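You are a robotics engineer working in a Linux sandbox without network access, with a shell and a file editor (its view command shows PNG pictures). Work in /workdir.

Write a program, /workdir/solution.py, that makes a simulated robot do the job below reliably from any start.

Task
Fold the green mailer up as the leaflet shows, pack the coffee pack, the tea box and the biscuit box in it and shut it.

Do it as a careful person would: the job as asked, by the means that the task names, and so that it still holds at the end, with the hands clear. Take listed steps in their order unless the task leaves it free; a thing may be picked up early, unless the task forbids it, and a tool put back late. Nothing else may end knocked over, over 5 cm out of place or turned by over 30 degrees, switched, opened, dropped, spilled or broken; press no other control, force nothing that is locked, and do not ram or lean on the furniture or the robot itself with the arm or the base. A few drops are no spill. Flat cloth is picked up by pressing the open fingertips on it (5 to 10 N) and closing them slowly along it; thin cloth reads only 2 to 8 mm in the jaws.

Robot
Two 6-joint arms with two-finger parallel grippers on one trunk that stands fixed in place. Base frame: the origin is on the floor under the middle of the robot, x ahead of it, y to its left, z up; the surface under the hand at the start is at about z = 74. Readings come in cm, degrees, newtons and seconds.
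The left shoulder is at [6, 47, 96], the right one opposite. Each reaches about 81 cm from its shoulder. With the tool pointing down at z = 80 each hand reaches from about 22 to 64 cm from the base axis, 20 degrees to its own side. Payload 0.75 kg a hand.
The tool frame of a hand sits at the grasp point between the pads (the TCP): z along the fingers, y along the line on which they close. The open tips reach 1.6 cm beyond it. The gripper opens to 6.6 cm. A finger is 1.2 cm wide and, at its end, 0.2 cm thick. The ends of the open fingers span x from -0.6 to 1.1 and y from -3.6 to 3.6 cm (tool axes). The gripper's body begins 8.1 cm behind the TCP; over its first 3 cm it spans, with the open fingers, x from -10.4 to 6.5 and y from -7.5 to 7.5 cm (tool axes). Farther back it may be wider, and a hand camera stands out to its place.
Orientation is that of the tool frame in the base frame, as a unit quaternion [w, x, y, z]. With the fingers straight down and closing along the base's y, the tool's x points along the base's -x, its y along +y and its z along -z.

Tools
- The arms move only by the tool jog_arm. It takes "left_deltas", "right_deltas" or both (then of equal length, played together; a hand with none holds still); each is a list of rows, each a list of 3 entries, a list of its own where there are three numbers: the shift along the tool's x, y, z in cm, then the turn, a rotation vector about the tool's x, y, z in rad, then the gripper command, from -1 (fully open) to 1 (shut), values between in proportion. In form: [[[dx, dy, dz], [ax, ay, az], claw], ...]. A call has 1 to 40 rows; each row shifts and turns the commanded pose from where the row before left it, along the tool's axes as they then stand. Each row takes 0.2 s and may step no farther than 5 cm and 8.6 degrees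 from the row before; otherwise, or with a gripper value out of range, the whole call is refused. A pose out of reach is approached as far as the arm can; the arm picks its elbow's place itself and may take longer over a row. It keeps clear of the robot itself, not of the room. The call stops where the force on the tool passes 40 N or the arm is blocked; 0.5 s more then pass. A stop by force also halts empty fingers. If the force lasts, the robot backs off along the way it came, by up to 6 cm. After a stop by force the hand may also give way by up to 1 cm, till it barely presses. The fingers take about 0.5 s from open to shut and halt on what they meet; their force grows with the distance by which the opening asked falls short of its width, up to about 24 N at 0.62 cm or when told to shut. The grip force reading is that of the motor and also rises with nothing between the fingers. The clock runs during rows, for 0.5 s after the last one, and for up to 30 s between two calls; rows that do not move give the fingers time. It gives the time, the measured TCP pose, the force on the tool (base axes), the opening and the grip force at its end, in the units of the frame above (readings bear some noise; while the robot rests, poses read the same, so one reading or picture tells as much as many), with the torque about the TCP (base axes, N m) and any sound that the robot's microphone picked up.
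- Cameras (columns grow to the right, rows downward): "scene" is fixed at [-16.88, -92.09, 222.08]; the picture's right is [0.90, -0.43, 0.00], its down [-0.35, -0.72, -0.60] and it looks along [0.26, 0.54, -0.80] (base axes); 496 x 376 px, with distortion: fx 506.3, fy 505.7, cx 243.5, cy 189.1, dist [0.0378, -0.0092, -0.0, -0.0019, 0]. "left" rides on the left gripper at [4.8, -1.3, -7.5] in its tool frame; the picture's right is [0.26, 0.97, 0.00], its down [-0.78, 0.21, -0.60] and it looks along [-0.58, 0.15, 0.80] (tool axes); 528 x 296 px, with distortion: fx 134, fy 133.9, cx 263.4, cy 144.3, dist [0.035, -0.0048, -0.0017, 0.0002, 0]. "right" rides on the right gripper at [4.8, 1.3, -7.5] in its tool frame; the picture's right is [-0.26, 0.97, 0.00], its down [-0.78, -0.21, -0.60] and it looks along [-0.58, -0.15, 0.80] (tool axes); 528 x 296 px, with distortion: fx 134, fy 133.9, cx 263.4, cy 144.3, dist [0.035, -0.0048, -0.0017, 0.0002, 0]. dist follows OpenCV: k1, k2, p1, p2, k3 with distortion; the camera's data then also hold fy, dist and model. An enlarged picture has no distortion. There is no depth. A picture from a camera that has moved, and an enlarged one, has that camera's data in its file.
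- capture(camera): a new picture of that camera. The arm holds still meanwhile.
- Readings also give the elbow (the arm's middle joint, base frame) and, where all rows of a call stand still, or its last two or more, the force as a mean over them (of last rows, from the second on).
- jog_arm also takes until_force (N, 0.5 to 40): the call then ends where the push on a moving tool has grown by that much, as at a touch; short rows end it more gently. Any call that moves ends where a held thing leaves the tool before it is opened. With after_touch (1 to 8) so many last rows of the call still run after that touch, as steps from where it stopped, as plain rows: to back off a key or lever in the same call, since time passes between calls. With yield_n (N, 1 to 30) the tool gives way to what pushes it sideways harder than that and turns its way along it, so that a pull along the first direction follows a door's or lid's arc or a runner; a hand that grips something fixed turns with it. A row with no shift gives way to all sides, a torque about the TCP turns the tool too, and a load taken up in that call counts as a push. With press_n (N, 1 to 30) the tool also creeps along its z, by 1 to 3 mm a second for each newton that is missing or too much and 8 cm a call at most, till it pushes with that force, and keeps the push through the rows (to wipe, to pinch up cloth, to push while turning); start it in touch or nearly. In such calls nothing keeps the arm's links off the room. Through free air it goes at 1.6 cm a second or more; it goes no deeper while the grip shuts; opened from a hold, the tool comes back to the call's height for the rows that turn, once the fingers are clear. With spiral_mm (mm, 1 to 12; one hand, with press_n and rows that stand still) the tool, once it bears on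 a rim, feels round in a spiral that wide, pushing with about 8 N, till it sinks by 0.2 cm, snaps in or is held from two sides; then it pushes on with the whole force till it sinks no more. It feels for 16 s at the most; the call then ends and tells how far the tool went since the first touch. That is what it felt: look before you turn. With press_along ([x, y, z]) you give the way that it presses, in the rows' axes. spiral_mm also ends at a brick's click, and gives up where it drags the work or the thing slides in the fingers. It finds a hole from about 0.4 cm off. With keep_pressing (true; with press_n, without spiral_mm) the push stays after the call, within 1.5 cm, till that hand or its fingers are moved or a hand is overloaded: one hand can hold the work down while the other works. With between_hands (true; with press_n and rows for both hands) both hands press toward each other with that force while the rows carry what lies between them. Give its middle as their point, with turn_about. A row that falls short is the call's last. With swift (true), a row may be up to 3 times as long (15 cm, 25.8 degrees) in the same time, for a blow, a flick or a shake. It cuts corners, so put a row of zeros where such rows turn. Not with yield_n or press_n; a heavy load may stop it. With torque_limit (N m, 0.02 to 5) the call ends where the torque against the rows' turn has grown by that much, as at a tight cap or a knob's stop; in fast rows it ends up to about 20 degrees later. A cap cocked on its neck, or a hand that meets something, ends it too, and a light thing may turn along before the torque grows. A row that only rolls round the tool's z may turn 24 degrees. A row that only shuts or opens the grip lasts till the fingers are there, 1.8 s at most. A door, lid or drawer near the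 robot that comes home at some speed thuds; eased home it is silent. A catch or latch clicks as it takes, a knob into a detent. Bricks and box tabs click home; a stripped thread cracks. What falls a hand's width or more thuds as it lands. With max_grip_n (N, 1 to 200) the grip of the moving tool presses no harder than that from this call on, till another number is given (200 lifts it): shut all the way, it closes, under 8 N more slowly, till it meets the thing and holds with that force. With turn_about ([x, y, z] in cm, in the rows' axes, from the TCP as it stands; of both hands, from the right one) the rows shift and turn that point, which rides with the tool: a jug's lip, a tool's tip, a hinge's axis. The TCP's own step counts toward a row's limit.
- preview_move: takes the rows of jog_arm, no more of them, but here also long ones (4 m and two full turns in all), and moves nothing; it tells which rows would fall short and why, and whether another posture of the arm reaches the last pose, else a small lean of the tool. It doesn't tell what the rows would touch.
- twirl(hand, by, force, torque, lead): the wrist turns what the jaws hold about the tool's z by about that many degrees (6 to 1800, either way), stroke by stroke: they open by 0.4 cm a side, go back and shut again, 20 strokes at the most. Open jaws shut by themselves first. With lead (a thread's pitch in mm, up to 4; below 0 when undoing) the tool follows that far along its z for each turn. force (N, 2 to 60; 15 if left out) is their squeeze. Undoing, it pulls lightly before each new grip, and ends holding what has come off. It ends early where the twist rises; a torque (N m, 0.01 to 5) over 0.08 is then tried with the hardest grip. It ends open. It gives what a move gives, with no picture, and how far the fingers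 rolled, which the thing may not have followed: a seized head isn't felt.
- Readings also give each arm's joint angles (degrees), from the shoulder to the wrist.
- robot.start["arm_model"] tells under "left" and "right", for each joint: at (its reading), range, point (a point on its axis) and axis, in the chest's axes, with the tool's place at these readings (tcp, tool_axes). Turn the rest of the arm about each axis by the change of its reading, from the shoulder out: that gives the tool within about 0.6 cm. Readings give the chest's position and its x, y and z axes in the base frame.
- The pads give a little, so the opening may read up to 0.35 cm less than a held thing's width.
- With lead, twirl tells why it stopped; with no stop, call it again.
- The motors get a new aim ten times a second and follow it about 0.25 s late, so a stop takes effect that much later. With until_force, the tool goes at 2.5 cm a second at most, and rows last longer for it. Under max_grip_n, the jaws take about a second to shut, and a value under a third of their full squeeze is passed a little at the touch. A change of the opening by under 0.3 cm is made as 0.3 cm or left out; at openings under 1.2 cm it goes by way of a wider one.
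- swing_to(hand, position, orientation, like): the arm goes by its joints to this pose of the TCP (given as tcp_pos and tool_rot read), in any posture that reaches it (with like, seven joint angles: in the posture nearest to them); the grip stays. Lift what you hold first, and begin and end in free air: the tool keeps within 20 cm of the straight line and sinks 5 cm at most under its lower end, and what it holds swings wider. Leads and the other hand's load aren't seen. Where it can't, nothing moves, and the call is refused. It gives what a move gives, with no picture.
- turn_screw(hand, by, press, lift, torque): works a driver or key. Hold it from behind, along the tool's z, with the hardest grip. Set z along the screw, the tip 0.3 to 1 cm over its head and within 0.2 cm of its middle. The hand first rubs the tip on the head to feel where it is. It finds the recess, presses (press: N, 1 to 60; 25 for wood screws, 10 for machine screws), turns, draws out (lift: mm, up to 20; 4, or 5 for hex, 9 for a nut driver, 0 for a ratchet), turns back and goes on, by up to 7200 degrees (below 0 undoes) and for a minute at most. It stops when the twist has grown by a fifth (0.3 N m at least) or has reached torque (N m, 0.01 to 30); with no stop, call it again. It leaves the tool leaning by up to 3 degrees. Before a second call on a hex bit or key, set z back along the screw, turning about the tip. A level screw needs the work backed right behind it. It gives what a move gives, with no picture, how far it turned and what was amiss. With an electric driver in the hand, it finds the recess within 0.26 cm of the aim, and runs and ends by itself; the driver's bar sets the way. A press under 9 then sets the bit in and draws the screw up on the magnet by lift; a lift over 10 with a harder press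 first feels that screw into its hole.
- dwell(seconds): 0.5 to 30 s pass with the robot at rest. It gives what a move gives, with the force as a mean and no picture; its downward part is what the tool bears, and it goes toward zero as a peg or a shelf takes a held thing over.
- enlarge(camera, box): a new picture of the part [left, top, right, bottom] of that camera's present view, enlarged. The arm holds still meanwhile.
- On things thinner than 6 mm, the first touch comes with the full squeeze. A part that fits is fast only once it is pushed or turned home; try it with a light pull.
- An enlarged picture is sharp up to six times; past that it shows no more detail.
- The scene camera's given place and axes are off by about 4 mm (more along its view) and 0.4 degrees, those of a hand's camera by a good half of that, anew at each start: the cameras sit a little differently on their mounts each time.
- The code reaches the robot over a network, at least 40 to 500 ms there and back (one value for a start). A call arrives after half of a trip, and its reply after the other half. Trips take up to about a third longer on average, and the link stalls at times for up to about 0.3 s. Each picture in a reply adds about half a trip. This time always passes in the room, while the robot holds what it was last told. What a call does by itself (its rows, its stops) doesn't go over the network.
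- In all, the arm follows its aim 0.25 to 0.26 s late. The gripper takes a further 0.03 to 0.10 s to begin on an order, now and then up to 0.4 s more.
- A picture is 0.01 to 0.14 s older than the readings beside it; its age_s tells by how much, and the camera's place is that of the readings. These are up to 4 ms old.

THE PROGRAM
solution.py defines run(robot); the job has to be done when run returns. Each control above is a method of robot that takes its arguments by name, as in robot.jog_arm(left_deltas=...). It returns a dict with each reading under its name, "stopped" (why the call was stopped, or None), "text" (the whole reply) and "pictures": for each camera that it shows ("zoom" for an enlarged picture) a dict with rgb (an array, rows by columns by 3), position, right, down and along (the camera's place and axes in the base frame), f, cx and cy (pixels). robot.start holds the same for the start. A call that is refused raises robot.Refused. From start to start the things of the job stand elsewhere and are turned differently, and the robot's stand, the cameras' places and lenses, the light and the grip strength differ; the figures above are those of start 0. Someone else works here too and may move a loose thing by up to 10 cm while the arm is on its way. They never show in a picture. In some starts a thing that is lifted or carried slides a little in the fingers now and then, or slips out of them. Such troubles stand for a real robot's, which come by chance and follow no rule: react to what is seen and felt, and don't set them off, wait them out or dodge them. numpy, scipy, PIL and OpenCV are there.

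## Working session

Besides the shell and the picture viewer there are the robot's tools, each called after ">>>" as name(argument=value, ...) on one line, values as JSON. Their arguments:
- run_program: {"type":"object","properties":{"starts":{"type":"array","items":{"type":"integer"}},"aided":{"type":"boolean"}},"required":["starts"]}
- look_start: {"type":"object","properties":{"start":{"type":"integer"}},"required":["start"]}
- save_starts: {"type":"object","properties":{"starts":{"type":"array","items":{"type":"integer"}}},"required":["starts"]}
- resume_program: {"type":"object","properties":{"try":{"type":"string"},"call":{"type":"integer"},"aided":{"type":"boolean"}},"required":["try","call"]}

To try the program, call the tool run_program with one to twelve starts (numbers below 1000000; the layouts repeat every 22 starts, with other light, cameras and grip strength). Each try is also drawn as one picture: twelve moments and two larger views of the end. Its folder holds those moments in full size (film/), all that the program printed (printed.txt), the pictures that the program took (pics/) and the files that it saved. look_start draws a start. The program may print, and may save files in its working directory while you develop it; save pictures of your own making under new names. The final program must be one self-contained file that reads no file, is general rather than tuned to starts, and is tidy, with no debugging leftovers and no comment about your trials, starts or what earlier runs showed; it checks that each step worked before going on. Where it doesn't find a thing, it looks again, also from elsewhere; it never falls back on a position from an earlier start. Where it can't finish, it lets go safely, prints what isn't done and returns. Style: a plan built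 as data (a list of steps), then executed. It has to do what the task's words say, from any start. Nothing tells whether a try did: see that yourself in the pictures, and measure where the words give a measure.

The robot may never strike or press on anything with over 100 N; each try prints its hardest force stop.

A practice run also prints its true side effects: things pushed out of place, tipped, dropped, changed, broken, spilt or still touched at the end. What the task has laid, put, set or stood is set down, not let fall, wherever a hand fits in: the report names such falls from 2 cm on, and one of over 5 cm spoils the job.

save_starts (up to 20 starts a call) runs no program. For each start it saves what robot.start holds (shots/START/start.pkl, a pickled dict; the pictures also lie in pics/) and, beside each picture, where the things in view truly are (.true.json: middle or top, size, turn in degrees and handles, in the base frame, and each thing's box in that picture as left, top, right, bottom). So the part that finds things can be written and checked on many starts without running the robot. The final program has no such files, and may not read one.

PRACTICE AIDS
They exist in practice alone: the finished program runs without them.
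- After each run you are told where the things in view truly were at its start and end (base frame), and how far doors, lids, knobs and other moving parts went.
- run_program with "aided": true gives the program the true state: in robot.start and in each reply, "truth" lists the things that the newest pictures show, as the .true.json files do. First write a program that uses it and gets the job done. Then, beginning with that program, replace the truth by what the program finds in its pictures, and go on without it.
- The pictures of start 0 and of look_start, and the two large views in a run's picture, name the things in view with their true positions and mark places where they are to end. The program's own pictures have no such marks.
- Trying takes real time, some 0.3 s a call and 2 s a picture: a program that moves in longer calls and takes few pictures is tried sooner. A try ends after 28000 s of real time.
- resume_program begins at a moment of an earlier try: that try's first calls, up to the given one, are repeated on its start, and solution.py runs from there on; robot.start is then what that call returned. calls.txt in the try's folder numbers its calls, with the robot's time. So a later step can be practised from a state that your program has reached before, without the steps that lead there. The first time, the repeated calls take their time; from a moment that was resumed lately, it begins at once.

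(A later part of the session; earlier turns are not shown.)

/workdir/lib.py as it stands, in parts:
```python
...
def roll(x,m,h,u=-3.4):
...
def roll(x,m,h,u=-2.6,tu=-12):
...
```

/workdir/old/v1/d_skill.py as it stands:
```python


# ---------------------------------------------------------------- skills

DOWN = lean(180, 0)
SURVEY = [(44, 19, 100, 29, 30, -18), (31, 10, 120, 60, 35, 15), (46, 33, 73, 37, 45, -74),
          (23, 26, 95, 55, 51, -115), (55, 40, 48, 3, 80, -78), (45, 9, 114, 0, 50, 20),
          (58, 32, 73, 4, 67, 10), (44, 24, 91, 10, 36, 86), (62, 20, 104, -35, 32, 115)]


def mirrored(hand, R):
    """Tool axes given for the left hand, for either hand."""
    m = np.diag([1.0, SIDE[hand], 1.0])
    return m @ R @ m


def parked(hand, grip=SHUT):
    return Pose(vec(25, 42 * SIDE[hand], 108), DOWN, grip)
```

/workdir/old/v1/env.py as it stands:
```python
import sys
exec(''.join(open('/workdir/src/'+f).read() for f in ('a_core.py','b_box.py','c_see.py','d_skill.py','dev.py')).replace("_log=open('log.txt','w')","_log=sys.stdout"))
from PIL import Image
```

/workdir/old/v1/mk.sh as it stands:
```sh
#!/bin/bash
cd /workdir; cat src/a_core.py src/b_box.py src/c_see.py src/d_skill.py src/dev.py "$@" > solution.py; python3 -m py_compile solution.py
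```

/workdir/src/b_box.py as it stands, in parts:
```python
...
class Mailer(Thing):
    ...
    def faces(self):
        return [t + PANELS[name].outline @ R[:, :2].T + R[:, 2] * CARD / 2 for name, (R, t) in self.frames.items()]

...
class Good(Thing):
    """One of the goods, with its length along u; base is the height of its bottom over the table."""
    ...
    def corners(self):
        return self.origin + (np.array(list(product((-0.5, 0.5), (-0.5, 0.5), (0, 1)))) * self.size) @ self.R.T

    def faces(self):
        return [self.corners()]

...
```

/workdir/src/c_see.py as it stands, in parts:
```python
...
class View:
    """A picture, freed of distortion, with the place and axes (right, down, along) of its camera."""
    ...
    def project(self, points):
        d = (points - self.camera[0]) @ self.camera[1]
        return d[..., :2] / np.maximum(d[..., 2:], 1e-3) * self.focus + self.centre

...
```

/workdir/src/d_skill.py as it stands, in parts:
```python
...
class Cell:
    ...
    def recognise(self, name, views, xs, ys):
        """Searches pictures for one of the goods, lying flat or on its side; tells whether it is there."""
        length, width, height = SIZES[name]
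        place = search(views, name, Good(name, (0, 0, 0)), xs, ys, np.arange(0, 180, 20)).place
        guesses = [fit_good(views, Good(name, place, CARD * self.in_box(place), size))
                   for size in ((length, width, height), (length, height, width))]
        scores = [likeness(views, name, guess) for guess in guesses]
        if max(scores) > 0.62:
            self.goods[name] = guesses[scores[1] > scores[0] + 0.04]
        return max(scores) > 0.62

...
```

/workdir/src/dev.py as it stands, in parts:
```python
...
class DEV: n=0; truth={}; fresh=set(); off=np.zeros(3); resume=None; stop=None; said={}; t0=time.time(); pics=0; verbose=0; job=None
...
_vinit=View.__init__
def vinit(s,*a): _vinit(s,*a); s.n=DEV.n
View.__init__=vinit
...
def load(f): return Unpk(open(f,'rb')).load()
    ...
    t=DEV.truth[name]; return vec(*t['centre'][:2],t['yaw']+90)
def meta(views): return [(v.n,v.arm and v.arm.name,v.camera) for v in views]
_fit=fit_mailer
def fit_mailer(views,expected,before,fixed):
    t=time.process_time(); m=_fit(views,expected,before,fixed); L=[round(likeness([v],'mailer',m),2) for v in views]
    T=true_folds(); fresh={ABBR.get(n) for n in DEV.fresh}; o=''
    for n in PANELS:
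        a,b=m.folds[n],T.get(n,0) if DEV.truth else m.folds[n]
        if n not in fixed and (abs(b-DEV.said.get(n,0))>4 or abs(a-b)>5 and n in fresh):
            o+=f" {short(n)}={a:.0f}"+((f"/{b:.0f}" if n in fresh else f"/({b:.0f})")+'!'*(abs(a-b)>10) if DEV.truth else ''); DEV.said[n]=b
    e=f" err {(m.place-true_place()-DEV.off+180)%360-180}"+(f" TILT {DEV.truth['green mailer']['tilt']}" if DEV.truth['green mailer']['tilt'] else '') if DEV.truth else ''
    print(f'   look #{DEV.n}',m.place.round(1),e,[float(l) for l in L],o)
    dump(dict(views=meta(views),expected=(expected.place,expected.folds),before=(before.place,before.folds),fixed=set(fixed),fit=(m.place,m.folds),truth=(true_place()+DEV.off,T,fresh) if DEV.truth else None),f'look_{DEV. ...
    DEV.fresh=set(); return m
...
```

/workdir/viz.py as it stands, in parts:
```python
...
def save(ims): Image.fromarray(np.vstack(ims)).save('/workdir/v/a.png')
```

```bash
cd /workdir && cat src/f_pack.py; cat env.py mk.sh show.sh dry.py
```

```text
# ---------------------------------------------------------------- the goods

PACKING_AXES = tilt(-10, 0, 180)
PACKED_U = 0.6  # leaves room for the flap behind the front wall
PACKED_EDGE = 8.6  # leaves room for the wings along the side walls


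def own_hand(thing):
    return 'left' if thing.place[1] > 0 else 'right'


class Packer(Folder):
    """Picks the goods up and sets them down."""

    def grasp_for(self, name, depth, orientations):
        """The hand, and the tool axes in the good's frame, that take it most squarely with room to spare."""
        good = self.goods[name]
        hand, choices = own_hand(good), []
        arm = self.rig.arms[hand]
        for axes, way in product(orientations, (good, good.at(good.place + (0, 0, 180)))):
            pose = way.pose((0, 0, good.size[2] - depth), axes, OPEN)
            if arm.has_play(pose) and arm.has_play(shifted(pose, 8 * Z)):
                q = self.rig.solve(hand, pose)
                body = arm_points(arm, q, OPEN)
                room = room_distance(body[body[:, 2] > TABLE + 4]).min()
                choices.append((min(room, 1.5) - np.abs(axes[:2, 2]) @ (0.5, 2.5) - abs(q[5] + 20) / 2000, way, axes))
        if not choices:
            raise Trouble(f'the {name} is out of reach')
        _, self.goods[name], axes = max(choices, key=lambda choice: choice[0])
        return hand, axes

    def pick(self, name, depth, orientations):
        """Takes one of the goods by its long sides; gives the hand and a function for the pose that sets it at a place."""
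        def at(place, base, grip=SHUT):
            return good.at(place, base).pose((0, 0, good.size[2] - depth), axes, grip)

        rig = self.rig
        for _ in range(4):
            (hand, axes), good = self.grasp_for(name, depth, orientations), self.goods[name]
            self.park(OTHER[hand])
            self.travel(hand, at(good.place, good.base + 8, OPEN))
            if self.inspect(hand, name) < 1.5:
                break
        else:
            raise Trouble(f'the {name} keeps moving')
        (hand, axes), good = self.grasp_for(name, depth, orientations), self.goods[name]
        self.travel(hand, at(good.place, good.base + (8 if good.base else 5), OPEN))
        rig.move({hand: at(good.place, good.base, OPEN)}, step=1, rest=1)
        grasp = at(good.place, good.base)
        rig.move({hand: grasp}, rest=6, max_grip_n=20)
        if abs(rig.gap(hand) - good.size[1]) > 0.7:
            raise Trouble(f'the {name} is not in the jaws')
        self.load[hand] = name, (good.corners() - grasp.p) @ grasp.R
        rig.move({hand: at(good.place, 8.3 if good.base else 1.5)}, step=1.5, carrying=True)
        return hand, at

    def set_down(self, hand, at, place, base, play):
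        """Lowers the good that a hand carries, opens by play and rises."""
        rig, good = self.rig, self.goods[self.load[hand][0]]
        if rig.gap(hand) < good.size[1] - 0.7:
            raise Trouble(f'the {good.name} has slipped out')
        rig.move({hand: [at(place, base + 1.2), at(place, base - 0.1)]}, step=1.2, rest=1, carrying=True)
        grip = grip_for(good.size[1] + play)
        rig.move({hand: at(place, base - 0.1, grip)}, rest=3, max_grip_n=200)
        del self.load[hand]
        self.goods[good.name] = good.at(place, base)
        rig.move({hand: [at(place, base + 3, grip), at(place, base + 11, grip)]}, step=1.5, rest=1)
        self.inspect(hand, good.name)

    def is_aside(self, name):
        corners = self.goods[name].corners()
        return np.abs(corners[:, 1]).min() > 34.5 and corners[:, 0].min() > 23

    def free_spots(self, good, hand):
        """Places at a hand's side of the table, the nearest one that the other goods leave free first."""
        others = [other for other in self.goods.values() if other.name != good.name]

        def cost(place):
            corners = good.at(place).corners()
            room = min(other.distance(np.linspace(corners, corners[::-1], 5).reshape(-1, 3)).min() for other in others)
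            turned = abs((place[2] - good.place[2] + 180) % 360 - 180)
            return np.hypot(*(place - good.place)[:2]) + 20 * max(4 - room, 0) + turned / 100

        return sorted(np.array(list(product(range(30, 54, 2), (39, 43, 48), (0, 180)))) * (1, SIDE[hand], 1), key=cost)

    def set_aside(self, name):
        """Moves one of the goods out of the room that the folding takes."""
        hand, at = self.pick(name, 1.9, [tilt(*by) for by in product((0, 15, -15), (0, 10, -10, 18, -18))])
        place = next(p for p in self.free_spots(self.goods[name], hand) if self.rig.arms[hand].has_play(at(p, 0)))
        self.travel(hand, at(place, 1.5))
        self.set_down(hand, at, place, 0, 1.4)

    def packed_corners(self, name):
        return self.box.local(self.goods[name].corners())

    def is_packed(self, name):
        return bool(self.goods[name].base) and (np.abs(self.packed_corners(name))[:, :2] < (6.2, 9.7)).all()

    def pack(self, name, depth, v=None):
        """Sets one of the goods into the box, at v or else between the others."""
        def in_base(across):
            return np.r_[self.box.point(PACKED_U, across, 0)[:2], self.box.place[2]]

        if v is None:
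            edges = [self.packed_corners(other)[:, 1] for other in self.goods if other != name]
            v = np.mean([edge[np.abs(edge).argmin()] for edge in edges])
        hand, at = self.pick(name, depth, [PACKING_AXES])
        if not self.goods[name].base:
            beside = in_base(19 * SIDE[hand])
            self.travel(hand, at(beside, 1.5))
            self.rig.move({hand: at(beside, 8.3)}, carrying=True)
        self.rig.move({hand: at(in_base(v), 8.3)}, rest=1, carrying=True)
        self.set_down(hand, at, in_base(v), CARD, 0.35)

    def is_shoved(self, name):
        return np.abs(self.packed_corners(name)[:, 1]).max() > PACKED_EDGE - 0.35

    def shove(self, name):
        """Pushes a packed good up to its side wall, with the hand from across the box."""
        u, v, _ = self.box.local(self.goods[name].origin)
        side, half = np.sign(v), self.goods[name].size[1] / 2
        hand, end = 'right' if side > 0 else 'left', PACKED_EDGE - half

        def at(middle, w):
            return self.box.pose((u, side * (middle - half - 0.6), w), mirrored(hand, tilt(-6, 10, 90)), grip_for(3.5))

        self.park(OTHER[hand])
        self.approach(hand, at(abs(v) - 1.2, 13))
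        self.rig.move({hand: at(abs(v) - 1.2, 1.4)}, step=2)
        self.rig.move({hand: at(end, 1.4)}, step=0.5, rest=1)
        self.rig.move({hand: [at(end - 1, 1.4), at(end - 1, 13)]}, rest=1)
        self.inspect(hand, name)


# ---------------------------------------------------------------- shutting the box

class Job(Packer):
    """Shuts the packed box, and gets the hands free when something has gone wrong."""

    def crease_flap(self):
        """Slides the open jaws over the flap from its side and bends it."""
        self.clamp('right')
        rig, lid, start = self.rig, self.box.folds['lid'], self.box.folds['flap']

        def at(angle, gap=0.7, v=7):
            box = self.box.but({'lid': lid + angle / 15, 'flap': angle})
            return box.pose(box.spot('flap', 27.42, v), box.axes('flap') @ lean(90, 90, -90), grip_for(gap))

        self.travel('left', at(start, 6.6, 19))
        rig.move({'left': at(start, 6.6)}, step=2, rest=1)
        for gap in (1.3, 0.7):
            rig.move({'left': at(start, gap)}, rest=3)
        rig.move({'left': [*map(at, span(start, 120, 17))]}, rest=1)
        rig.wait(3)
        rig.move({'left': [*map(at, span(120, 55, 17))]})
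        rig.move({'left': at(55, 3.3)}, rest=2)
        rig.move({'left': at(55, 3.3, 20)})
        self.unclamp()

    def fold_wings(self, place):
        """Holds the lid by both wings, creases it, and lowers it with the wings folded in.

        On the way the box is slid out to a place where the wrists have room behind the wings."""
        rig, folds = self.rig, self.box.folds

        def at(hand, lid, wing, gap=0, down=0, box=None):
            box, panel = (box or self.box).but({'lid': lid, hand + ' wing': wing}), hand + ' wing'
            axes = box.axes(panel) @ mirrored(hand, lean(49, 90, -90))
            return box.pose(box.spot(panel, 19.95, 12.38 * SIDE[hand]), axes, grip_for(gap), push=(0, 0, -down))

        def found(hand, gap):
            return at(hand, folds['lid'], folds[hand + ' wing'], gap)

        def both(way, down, **pace):
            rig.move({h: [at(h, lid, wing, down=down) for lid, wing in way] for h in HANDS}, rest=1, **pace)

        for hand in HANDS:
            self.approach(hand, backed(found(hand, 6.6), 7), bend=-1)
        for gap in (6.6, 1.3):
            rig.move({h: found(h, gap) for h in HANDS}, step=2, rest=3)
        rig.move({h: found(h, 0) for h in HANDS}, rest=4, max_grip_n=12)
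        start = min(folds['lid'], 8)
        both([(start, np.mean([folds[h + ' wing'] for h in HANDS]) / 2), (start, -5), (0, -5)], 2)
        boxes = self.box.on_the_way(place, 5)
        rig.move({h: [at(h, lid, -5, down=4, box=box) for lid, box in zip((14, 28, 42, 56, 70), boxes)] for h in HANDS},
                 step=2, rest=1)
        self.box = boxes[-1]
        rig.wait(10)
        both([(50, 0), (30, 0), (8, 0)], 2)
        both([(8, wing) for wing in span(0, 92, 16)], 1, turn_step=2.5)
        both([(lid, 92) for lid in span(8, 39, 8)], 2)
        rig.wait(4)
        both([(39, 90)], 0)
        rig.move({h: at(h, 39, 90, 2.2) for h in HANDS}, rest=6, max_grip_n=200)
        out = {h: backed(at(h, 39, 90, 2.2), 5.3) for h in HANDS}
        rig.move(out, step=1, rest=1)
        rig.move({h: [shifted(out[h], vec(0, 6 * SIDE[h], 0)), shifted(out[h], vec(2, 12 * SIDE[h], 8))] for h in HANDS}, step=2)

    def tuck_flap(self):
        """Leads the flap in behind the front wall, while the right hand backs the box."""
        rig, box = self.rig, self.box
        lid, flap = box.folds['lid'], box.folds['flap']

        def finger(lid, flap, gap=0.25):
            point = box.but({'lid': lid, 'flap': flap}).spot('flap', 27.72, -2, -gap)
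            axes = turn(Y, -np.interp(lid, [55, 62, 71], [16, 22, 28])) @ lean(90, 14)
            return box.pose(point, axes, grip_for(4.5), -1)

        def backstop(u, w=4.2):
            return box.pose((u, -1.5, w), turn(Y, 20) @ lean(-90, 20, 90), grip_for(5))

        self.approach('right', backstop(10, 16))
        self.travel('left', finger(lid, flap, 7))
        rig.move({'right': [backstop(8.5), backstop(7)]}, step=1.5)
        way = [(lid, flap), (lid + 2, max(flap, 75)), (max(lid + 5, 52), 100), (max(lid + 7, 56), 114)]
        rig.move({'left': [finger(*angles) for angles in way]}, step=1, rest=1)
        rig.move({'left': [finger(61, 117), finger(66, 116), finger(71, 112)]}, step=0.7, rest=1)
        rig.move({'left': [finger(71, 108, 1), backed(finger(71, 108, 1), 8)]})
        rig.move({'right': [backstop(8.5), backstop(10, 16)]})

    def press_lid(self):
        def at(angle, gap=0.25, force=0):
            return self.box.pose(self.on_lid(angle, 10, 0, -gap), tilt(-10, 12, 180), push=(0, 0, -force))

        start = self.box.folds['lid']
        self.park('right')
        self.approach('left', at(start - 2, 4))
        self.rig.move({'left': [at(start), *map(at, span(start, 90, 7)), at(90, force=7)]}, step=0.7, rest=2)
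        self.rig.wait(15)
        self.rig.move({'left': [at(90), at(90, 8)]}, step=1)

    def let_go(self):
        """Frees each hand that is at work; a good that is still held is first put back on the table."""
        rig = self.rig
        for hand, (name, _) in list(self.load.items()):
            try:
                if rig.gap(hand) > 2:
                    self.put_back(hand, self.goods[name])
            finally:
                del self.load[hand]
        for hand in HANDS:
            if hand != self.holder and self.clearance(hand, rig.joints(hand), rig.grip[hand]) < 3:
                pose = rig.pose(hand)._replace(grip=min(rig.grip[hand], grip_for(rig.gap(hand) + 1.5)))
                rig.move({hand: pose}, rest=3, max_grip_n=200)
                rig.move({hand: [backed(pose, 5), shifted(backed(pose, 8), 3 * Z)]}, step=1.5)

    def put_back(self, hand, good):
        pose, corners = self.rig.pose(hand), self.load[hand][1]
        under = pose.p[2] - (pose.p + corners @ pose.R.T)[:, 2].min()
        x, y, _ = self.free_spots(good, hand)[0]
        self.rig.move({hand: pose._replace(p=vec(*pose.p[:2], TABLE + under + 8.5))}, carrying=True)
        self.travel(hand, pose._replace(p=vec(x, y, TABLE + under + 4)))
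        self.rig.move({hand: pose._replace(p=vec(x, y, TABLE + under))}, step=1.2, rest=1, carrying=True)
        self.goods[good.name] = good.at((x, y, 0), 0)
import sys,glob,json
exec(''.join(open(f).read() for f in sorted(glob.glob('/workdir/src/[a-g]_*.py'))+['/workdir/src/dev.py']).replace("_log=open('log.txt','w')","_log=sys.stdout"))
from PIL import Image
#!/bin/bash
# mk.sh [python lines for the dev build]; mk.sh final
cd /workdir; cat src/[a-g]_*.py > solution.py
if [ "$1" != final ]; then cat src/dev.py >> solution.py; for l in "$@"; do echo "$l" >> solution.py; done; fi
python3 -m py_compile solution.py
#!/bin/bash
# usage: show.sh cols scale lastN
cd $(/workdir/last.sh); pwd; cut -c1-200 log.txt; tail -5 printed.txt | cut -c1-300; cd pics; python3 /workdir/mont.py ${1:-3} ${2:-1} $(ls *.png | grep -v ^000 | tail -n ${3:-9})
exec(open('/workdir/env.py').read())
dump=lambda *a:None
class Fake:
    Refused=KeyError
    def __init__(s,n):
        s.start=pickle.load(open(f'/workdir/shots/{n}/start.pkl','rb')); s.start.pop('truth',None); s.T={}
        for f in glob.glob(f'/workdir/shots/{n}/pics/*.true.json'):
            for t in json.load(open(f))['things']: s.T[t['name']]=t
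def fcall(s,name,**a):
    DEV.n+=1; s.now=dict(s.now)
    if name=='swing_to': s.goal[a['hand']]=np.delete(a['like'],2)
    for h in HANDS:
        s.now[h+'_joint angles']=np.insert(s.goal[h],2,0); s.now[h+'_grip_width']=max(jaw_gap(s.grip[h]),5)
    s.now['stopped']=None; return s.now
Rig.call=fcall
_row=Rig.row
def row(s,hand,goal,grip,push):
    q0=s.goal[hand]; r=_row(s,hand,goal,grip,push); a=s.arms[hand]
    W=STAT.setdefault(CUR[0],dict(clamp=0,jump=0,q5=99,lim=99,room=99,other=99))
    W['clamp']+=np.linalg.norm(r[0])>4.9 or np.linalg.norm(r[1])>np.radians(8.45); W['jump']=max(W['jump'],np.abs(goal-q0).max())
    W['q5']=min(W['q5'],abs(goal[4])); W['lim']=min(W['lim'],np.minimum(goal-a.LOW,a.HIGH-goal).min())
    p=arm_points(a,goal,grip); W['room']=min(W['room'],room_distance(p[p[:,2]>TABLE+3]).min())
    o=OTHER[hand]
    if not getattr(s,'two',0): W['other']=min(W['other'],cdist(p,arm_points(s.arms[o],s.goal[o],s.grip[o])).min())
    return r
Rig.row=row
_play=Rig.play
def play(s,tracks,**k):
    s.two=len(tracks)>1
    if s.two:
        W=STAT.setdefault(CUR[0],dict(clamp=0,jump=0,q5=99,lim=99,room=99,other=99))
        for a,b in zip(tracks['left'],tracks['right']): W['other']=min(W['other'],cdist(arm_points(s.arms['left'],*a[:2]),arm_points(s.arms['right'],*b[:2])).min())
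    _play(s,tracks,**k)
Rig.play=play
def survey(s):
    T=s.rig.robot.T; P=lambda n:vec(*T[n]['centre'][:2],T[n]['yaw']+90)
    for h in HANDS: s.rig.swing(h,s.rig.solve(h,lookout(h)))
    s.box=s.seen=Mailer(P('green mailer')); s.goods={n:Good(n,P(n)) for n in SIZES}
def look(s,perhaps=None):
    for h in HANDS:
        if h!=s.holder: s.travel(h,s.vantage(h,17))
    s.seen=s.box
Job.survey=survey; Cell.look=look; Cell.approach=Cell.travel
def inspect(s,hand,name):
    if CUR[0].startswith('push the'):
        g=s.goods[name]; u,v,_=s.box.local(g.origin); s.goods[name]=g.at(np.r_[s.box.point(u,np.sign(v)*(8.6-g.size[1]/2),0)[:2],g.place[2]])
    return 0
Cell.inspect=inspect
CUR=['']
def perform(job,step):
    CUR[0]=step.name; n=DEV.n
    try: _perform(job,step)
    except Exception: print(step.name,traceback.format_exc()[-700:]); raise SystemExit
    W=STAT.get(step.name)
    if W and (ALL or W['clamp'] or W['lim']<4 or W['room']<1 or W['other']<4): print(f'{step.name:32}',DEV.n-n,' '.join(f'{k} {v:.1f}' for k,v in W.items()))
    if len(sys.argv)>2 and step.name.startswith('lay the'): print(DEV.n,{n[:3]:g.place.round() for n,g in job.goods.items()}); raise Halt
ALL=len(sys.argv)==2
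for n in sys.argv[1:]:
    STAT={}; DEV.n=0; job=Job(Fake(int(n))); print('start',n)
    try: print([s.name for s in execute(job,make_plan())][:1],DEV.n)
    except Halt: pass
```

```bash
cd /workdir && sed -i 's/guesses\[scores\[1\] > scores\[0\] + 0.04\]/guesses[int(scores[1] > scores[0] + 0.04)]/' src/d_skill.py && ./mk.sh && echo ok
```

```text
ok
```

>>> run_program(starts=[5], aided=true)

```text
start 5: the program ran to its end; ended at 206 s after 114 calls; force stops 0; side effects: none; picture: runs/059_start5/film.png
truly, at the start (base frame, cm): green mailer middle [28.8, 5.4, 74.1], turned -80.0 degrees; coffee pack middle [33.4, 35.1, 75.6], turned -163.0 degrees; green mailer inside top [29.2, 5.5, 74.3], turned -80.0 degrees; tea box middle [45.6, 30.5, 75.5], turned -164.0 degrees; biscuit box middle [27.5, -37.1, 75.3], turned -123.0 degrees; green mailer right outer wall middle [31.1, -7.9, 74.1], turned to 0.0 degrees (shut 90.0, open 0.0); green mailer right back ear middle [40.0, -5.6, 74.1], turned to 0.0 degrees (shut 90.0, open 0.0); green mailer right wall top middle [31.7, -11.3, 74.1], turned to 0.0 degrees (shut 90.0, open 0.0); green mailer right inner wall middle [32.3, -14.7, 74.1], turned to 0.0 degrees (shut 90.0, open 0.0); green mailer right front ear middle [22.0, -8.7, 74.1], turned to -0.0 degrees (shut 90.0, open 0.0); green mailer back wall middle [38.0, 7.0, 74.1], turned to -0.0 degrees (shut 90.0, open 0.0); green mailer right lid wing middle [49.1, -2.8, 74.1], turned to 0.0 degrees (shut 90.0, open 0.0); green mailer front wall middle [19.7, 3.9, 74.1], turned to 0.0 degrees (shut 90.0, open 0.0); green mailer left back ear middle [35.7, 19.5, 74.1], turned to 0.0 degrees (shut 90.0, open 0.0); green mailer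 lid middle [47.0, 8.5, 74.1], turned to -0.0 degrees (shut 90.0, open 0.0); green mailer left inner wall middle [25.4, 25.5, 74.1], turned to 0.0 degrees (shut 90.0, open 0.0)
truly, at the end (base frame, cm): green mailer middle [28.8, 5.4, 74.1], turned -80.0 degrees; coffee pack middle [33.4, 35.1, 75.6], turned -163.0 degrees; green mailer inside top [29.2, 5.5, 74.3], turned -80.0 degrees; tea box middle [49.9, 39.8, 75.5], turned -86.0 degrees; biscuit box middle [30.3, -38.6, 75.3], turned -90.0 degrees; green mailer left inner wall middle [25.4, 25.5, 74.1], turned to 0.0 degrees (shut 90.0, open 0.0); green mailer left wall top middle [26.0, 22.2, 74.1], turned to 0.0 degrees (shut 90.0, open 0.0); green mailer left back ear middle [35.7, 19.5, 74.1], turned to 0.0 degrees (shut 90.0, open 0.0); green mailer right inner wall middle [32.3, -14.7, 74.1], turned to 0.0 degrees (shut 90.0, open 0.0); green mailer right wall top middle [31.7, -11.3, 74.1], turned to 0.0 degrees (shut 90.0, open 0.0); green mailer right back ear middle [40.0, -5.6, 74.1], turned to 0.0 degrees (shut 90.0, open 0.0); green mailer left outer wall middle [26.5, 18.7, 74.1], turned to 0.0 degrees (shut 90.0, open 0.0); green mailer right outer wall middle [31.1, -7.9, 74.1], turned to 0.0 degrees (shut 90.0, open 0.0); green mailer left lid wing middle [45.2, 19.9, 74.1], turned to 0.0 degrees (shut 90.0, open 0.0); green mailer right lid wing middle [49.1, -2.8, 74.1], turned to 0.0 degrees (shut 90.0, open 0.0); green mailer left front ear middle [17.6, 16.4, 74.1], turned to -0.0 degrees (shut 90.0, open 0.0)
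truly, parts that move: green mailer right outer wall turns from 90 (shut) to 0 (open) degrees: 0 at the start, 0 to 0 on the way, 0 at the end; green mailer right back ear turns from 90 (shut) to 0 (open) degrees: 0 at the start, 0 to 0 on the way, 0 at the end; green mailer right wall top turns from 90 (shut) to 0 (open) degrees: 0 at the start, 0 to 0 on the way, 0 at the end; green mailer right inner wall turns from 90 (shut) to 0 (open) degrees: 0 at the start, 0 to 0 on the way, 0 at the end; green mailer right front ear turns from 90 (shut) to 0 (open) degrees: -0 at the start, -0 to -0 on the way, -0 at the end; green mailer back wall turns from 90 (shut) to 0 (open) degrees: -0 at the start, -0 to -0 on the way, -0 at the end; green mailer right lid wing turns from 90 (shut) to 0 (open) degrees: 0 at the start, 0 to 0 on the way, 0 at the end; green mailer front wall turns from 90 (shut) to 0 (open) degrees: 0 at the start, 0 to 0 on the way, 0 at the end
```

```bash
cd /workdir && cat runs/059_start5/log.txt; ls runs/059_start5 runs/059_start5/pics | head -80 | tr '\n' ' '
```

```text
[0] find the blank and the goods  t=0
   cal [30.  8.  5.] [29.15  5.14  9.29] off [ 0.35 -0.26 -0.71] [0.98 0.98 0.98 0.99] [array([ 0.05,  0.12, -0.  ,  1.05, -1.69, -1.97]), array([ 0.58,  0.67, -0.46, -3.35,  0.65,  1.51])]
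   good #45 tea [ 46.2  30.3 108.1] 0.93 err [0.2  0.07 2.81] 
   good #45 bis [ 27.6 -37.4 149. ] 0.82 err [-0.25 -0.09  2.71] 
   good #45 cof [ 34.   35.1 106. ] 0.85 err [ 0.25  0.22 -0.29] 
[45] set the tea box aside  t=72
   good #48 tea [46.9 30.4 93. ] 0.87 err [  0.96   0.16 -12.29] 
   off #50 l tip [21.97 22.17  2.87] d [0.35 0.12 1.77] F [-9.  5. 34.] gap 6.61
   off #51 l tip [22.15 21.73  2.84] d [ 0.5  -0.31  1.74] F [-9.  2. 27.] gap 0.0
set the tea box aside: the tea box is not in the jaws
   look #58 [29.2  5.1  9.3]  err [ 0.01 -0.    0.02] [1.0, 1.0, 0.98] 
[58] set the tea box aside  t=119
   good #61 tea [ 49.4  29.9 105.5] 0.98 err [ 0.2  -0.16 -0.79] 
   good #63 tea [ 49.9  30.  101. ] 0.91 err [ 0.65 -0.01 -5.29] 
   good #72 tea [50.6 39.6  4.5] 0.98 err [0.35 0.06 1.21] 
[72] set the biscuit box aside  t=146
   good #75 bis [ 27.5 -37.3 147.5] 0.99 err [-0.31  0.06  1.21] 
   good #84 bis [ 30.4 -38.9   0.3] 0.99 err [-0.25 -0.05  1.01] 
[84] set the coffee pack aside  t=166
   good #87 cof False False  
   good #91 cof [ 33.9  35.  105.4] 0.89 err [ 0.19  0.16 -0.89] 
   good #93 cof False False  
   good #97 cof [ 33.9  35.  105.4] 0.89 err [ 0.19  0.16 -0.89] 
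   good #99 cof False False  
   good #103 cof [ 33.9  35.  106. ] 0.88 err [ 0.19  0.16 -0.29] 
   good #105 cof False False  
   good #109 cof [ 34.  35. 106.] 0.86 err [ 0.25  0.16 -0.29] 
set the coffee pack aside: the coffee pack keeps moving
ob,plan)
  File "solution.py", line 1698, in execute
    perform(job, step)
    ~~~~~~~^^^^^^^^^^^
  File "solution.py", line 1790, in perform
    print(f"[{DEV.n}] {step.name}  t={now[time]:.0f}"); _perform(job,step)
                                                          ~~~~~~~~^^^^^^^^^^
  File "solution.py", line 1674, in perform
    seen = not job.seen or attempt(looking, lambda: job.look(step.folds))
                           ~~~~~~~^^^^^^^^^^^^^^^^^^^^^^^^^^^^^^^^^^^^^^^^^
  File "solution.py", line 1663, in attempt
    action()
    ~~~~~~^^
  File "solution.py", line 1674, in <lambda>
    seen = not job.seen or attempt(looking, lambda: job.look(step.folds))
                                                      ~~~~~~~~^^^^^^^^^^^^
  File "solution.py", line 975, in look
    box = fit_mailer(views, self.box, other, self.locked)
  File "solution.py", line 1757, in fit_mailer
    o+=f" {short(n)}={a:.0f}"+((f"/{b:.0f}" if n in fresh else f"/({b:.0f})")+!*(abs(a-b)>10) if DEV.truth else ); DEV.said[n]=b
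                                                                              ~~~^^~~~~~~~~~~~~
TypeError: cant multiply sequence by non-int of type numpy.bool

calls 114 pics 50 real 159 cpu 35
runs/059_start5: calls.txt film film.png good_045_bis.pkl good_045_cof.pkl good_045_tea.pkl good_048_tea.pkl good_061_tea.pkl good_063_tea.pkl good_072_tea.pkl good_075_bis.pkl good_084_bis.pkl good_087_cof.pkl good_091_cof.pkl good_093_cof.pkl good_097_cof.pkl good_099_cof.pkl good_103_cof.pkl good_105_cof.pkl good_109_cof.pkl log.txt look_058.pkl pics printed.txt solution.py state_000.pkl state_045.pkl state_058.pkl state_072.pkl state_084.pkl  runs/059_start5/pics: 000_left.json 000_left.png 000_right.json 000_right.png 000_scene.json 000_scene.png 006_left.json 006_left.png 008_left.json 008_left.png 011_left.json 011_left.png 013_left.json 013_left.png 016_left.json 016_left.png 018_left.json 018_left.png 021_left.json 021_left.png 023_left.json 023_left.png 026_left.json 026_left.png 028_left.json 028_left.png 031_right.json 031_right.png 033_right.json 033_right.png 036_right.json 036_right.png 038_right.json 038_right.png 041_right.json 041_right.png 043_right.json 043_right.png 046_right.json 046_right.png 048_right.json 048_right.png 051_right.json 051_right.png 053_right.json 053_right.png 054_scene.json 
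```

```bash
cd /workdir && ls runs/059_start5/pics/*.png | xargs -n1 basename | tr '\n' ' '; echo; sed -n 44,66p runs/059_start5/calls.txt | cut -c1-150
```

```text
000_left.png 000_right.png 000_scene.png 006_left.png 008_left.png 011_left.png 013_left.png 016_left.png 018_left.png 021_left.png 023_left.png 026_left.png 028_left.png 031_right.png 033_right.png 036_right.png 038_right.png 041_right.png 043_right.png 046_right.png 048_right.png 051_right.png 053_right.png 054_scene.png 055_zoom.png 060_left.png 070_left.png 071_right.png 072_zoom.png 076_left.png 078_left.png 089_left.png 093_right.png 104_right.png 107_left.png 110_left.png 111_right.png 112_scene.png 114_left.png 116_left.png 117_right.png 118_scene.png 120_left.png 122_left.png 123_right.png 124_scene.png 126_left.png 128_left.png 129_right.png 130_scene.png 133_left.png 134_right.png 135_zoom.png 
44 72.1 s capture
45 93.4 s enlarge
46 96.5 s jog_arm
47 99.6 s jog_arm
48 99.7 s capture
49 101.4 s jog_arm
50 103.2 s jog_arm
51 108.0 s jog_arm
52 109.5 s jog_arm
53 111.7 s jog_arm
54 115.7 s jog_arm
55 119.0 s jog_arm
56 119.1 s capture
57 119.3 s capture
58 119.4 s enlarge
59 123.9 s jog_arm
60 127.8 s jog_arm
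61 127.9 s capture
62 129.4 s jog_arm
63 129.5 s capture
64 130.8 s jog_arm
65 132.6 s jog_arm
66 135.2 s jog_arm
```

```bash
cd /workdir && python3 - <<'E'
s=open('src/dev.py').read()
s=s.replace("def vinit(s,*a): _vinit(s,*a); s.n=DEV.n","def vinit(s,*a): _vinit(s,*a); s.n=DEV.n; s.pic={k:a[0].get(k) for k in ('rgb','f','cx','cy','position','right','down','along','fy','dist') if k in a[0]}")
s=s.replace("def meta(views): return [(v.n,v.arm and v.arm.name,v.camera) for v in views]","def meta(views): return [(v.n,v.arm and v.arm.name,v.camera,v.pic,v.q) for v in views]")
s=s.replace("'!'*(abs(a-b)>10)","'!'*int(abs(a-b)>10)")
open('src/dev.py','w').write(s)
open('env.py','a').write('''
def views_of(m):
    out=[]
    for n,arm,cam,pic,q in m:
        v=View(pic); v.camera=cam; v.hand=arm; v.n=n; v.q=q; out.append(v)
    return out
COL={'mailer':(0,200,0),'tea box':(255,255,0),'biscuit box':(255,0,0),'coffee pack':(130,60,0),'bare':(200,200,200)}
def classes(v):
    im=np.zeros(v.rgb.shape,np.uint8)
    for k,c in COL.items(): im[v.shows[k]>0]=c
    return im
def draw(v,things,scale=2,base=None):
    im=cv2.resize(np.uint8(np.clip(v.rgb,0,255)) if base is None else base,None,fx=scale,fy=scale,interpolation=cv2.INTER_CUBIC if base is None else cv2.INTER_NEAREST)
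    for t,c in things:
        if isinstance(t,Good):
            C=t.corners(); segs=[(C[i],C[j]) for i in range(8) for j in range(i) if bin(i^j).count('1')==1]
        else: segs=[(a,b) for f in t.faces() for a,b in zip(f,np.roll(f,-1,0))]
        for a,b in segs:
            P=np.linspace(a,b,6); P=P[(P-v.camera[0])@v.camera[1][:,2]>1]
            if len(P)>1: cv2.polylines(im,[np.int32(np.clip((v.project(P)+.5)*scale-.5,-1e4,1e4)*16)],False,c,1,cv2.LINE_AA,4)
    return im
def sheet(ims,cols,f='/workdir/v/a.png'):
    h=max(i.shape[0] for i in ims); w=max(i.shape[1] for i in ims); S=np.zeros((h*((len(ims)+cols-1)//cols),w*cols,3),np.uint8)
    for k,i in enumerate(ims): S[k//cols*h:k//cols*h+i.shape[0],k%cols*w:k%cols*w+i.shape[1]]=i
    Image.fromarray(S).save(f)
''')
E
cat > t1.py <<'E'
exec(open('/workdir/env.py').read())
R='runs/059_start5/'
ims=[]
for g,p in (('good_048_tea','060_left'),('good_063_tea','078_left'),('good_087_cof','107_left')):
    d=load(R+g+'.pkl'); pic=json.load(open(R+'pics/'+p+'.json')); pic['rgb']=np.array(Image.open(R+'pics/'+p+'.png').convert('RGB'))
    v=View(pic); v.camera=d['views'][0][2]; G=Good(d['name'],d['truth'])
    ims+=[draw(v,[(G,(0,0,255))],1.5),draw(v,[(G,(0,0,255))],1.5,classes(v))]
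sheet(ims,2)
E
python3 t1.py
```

```text
(no output)
```

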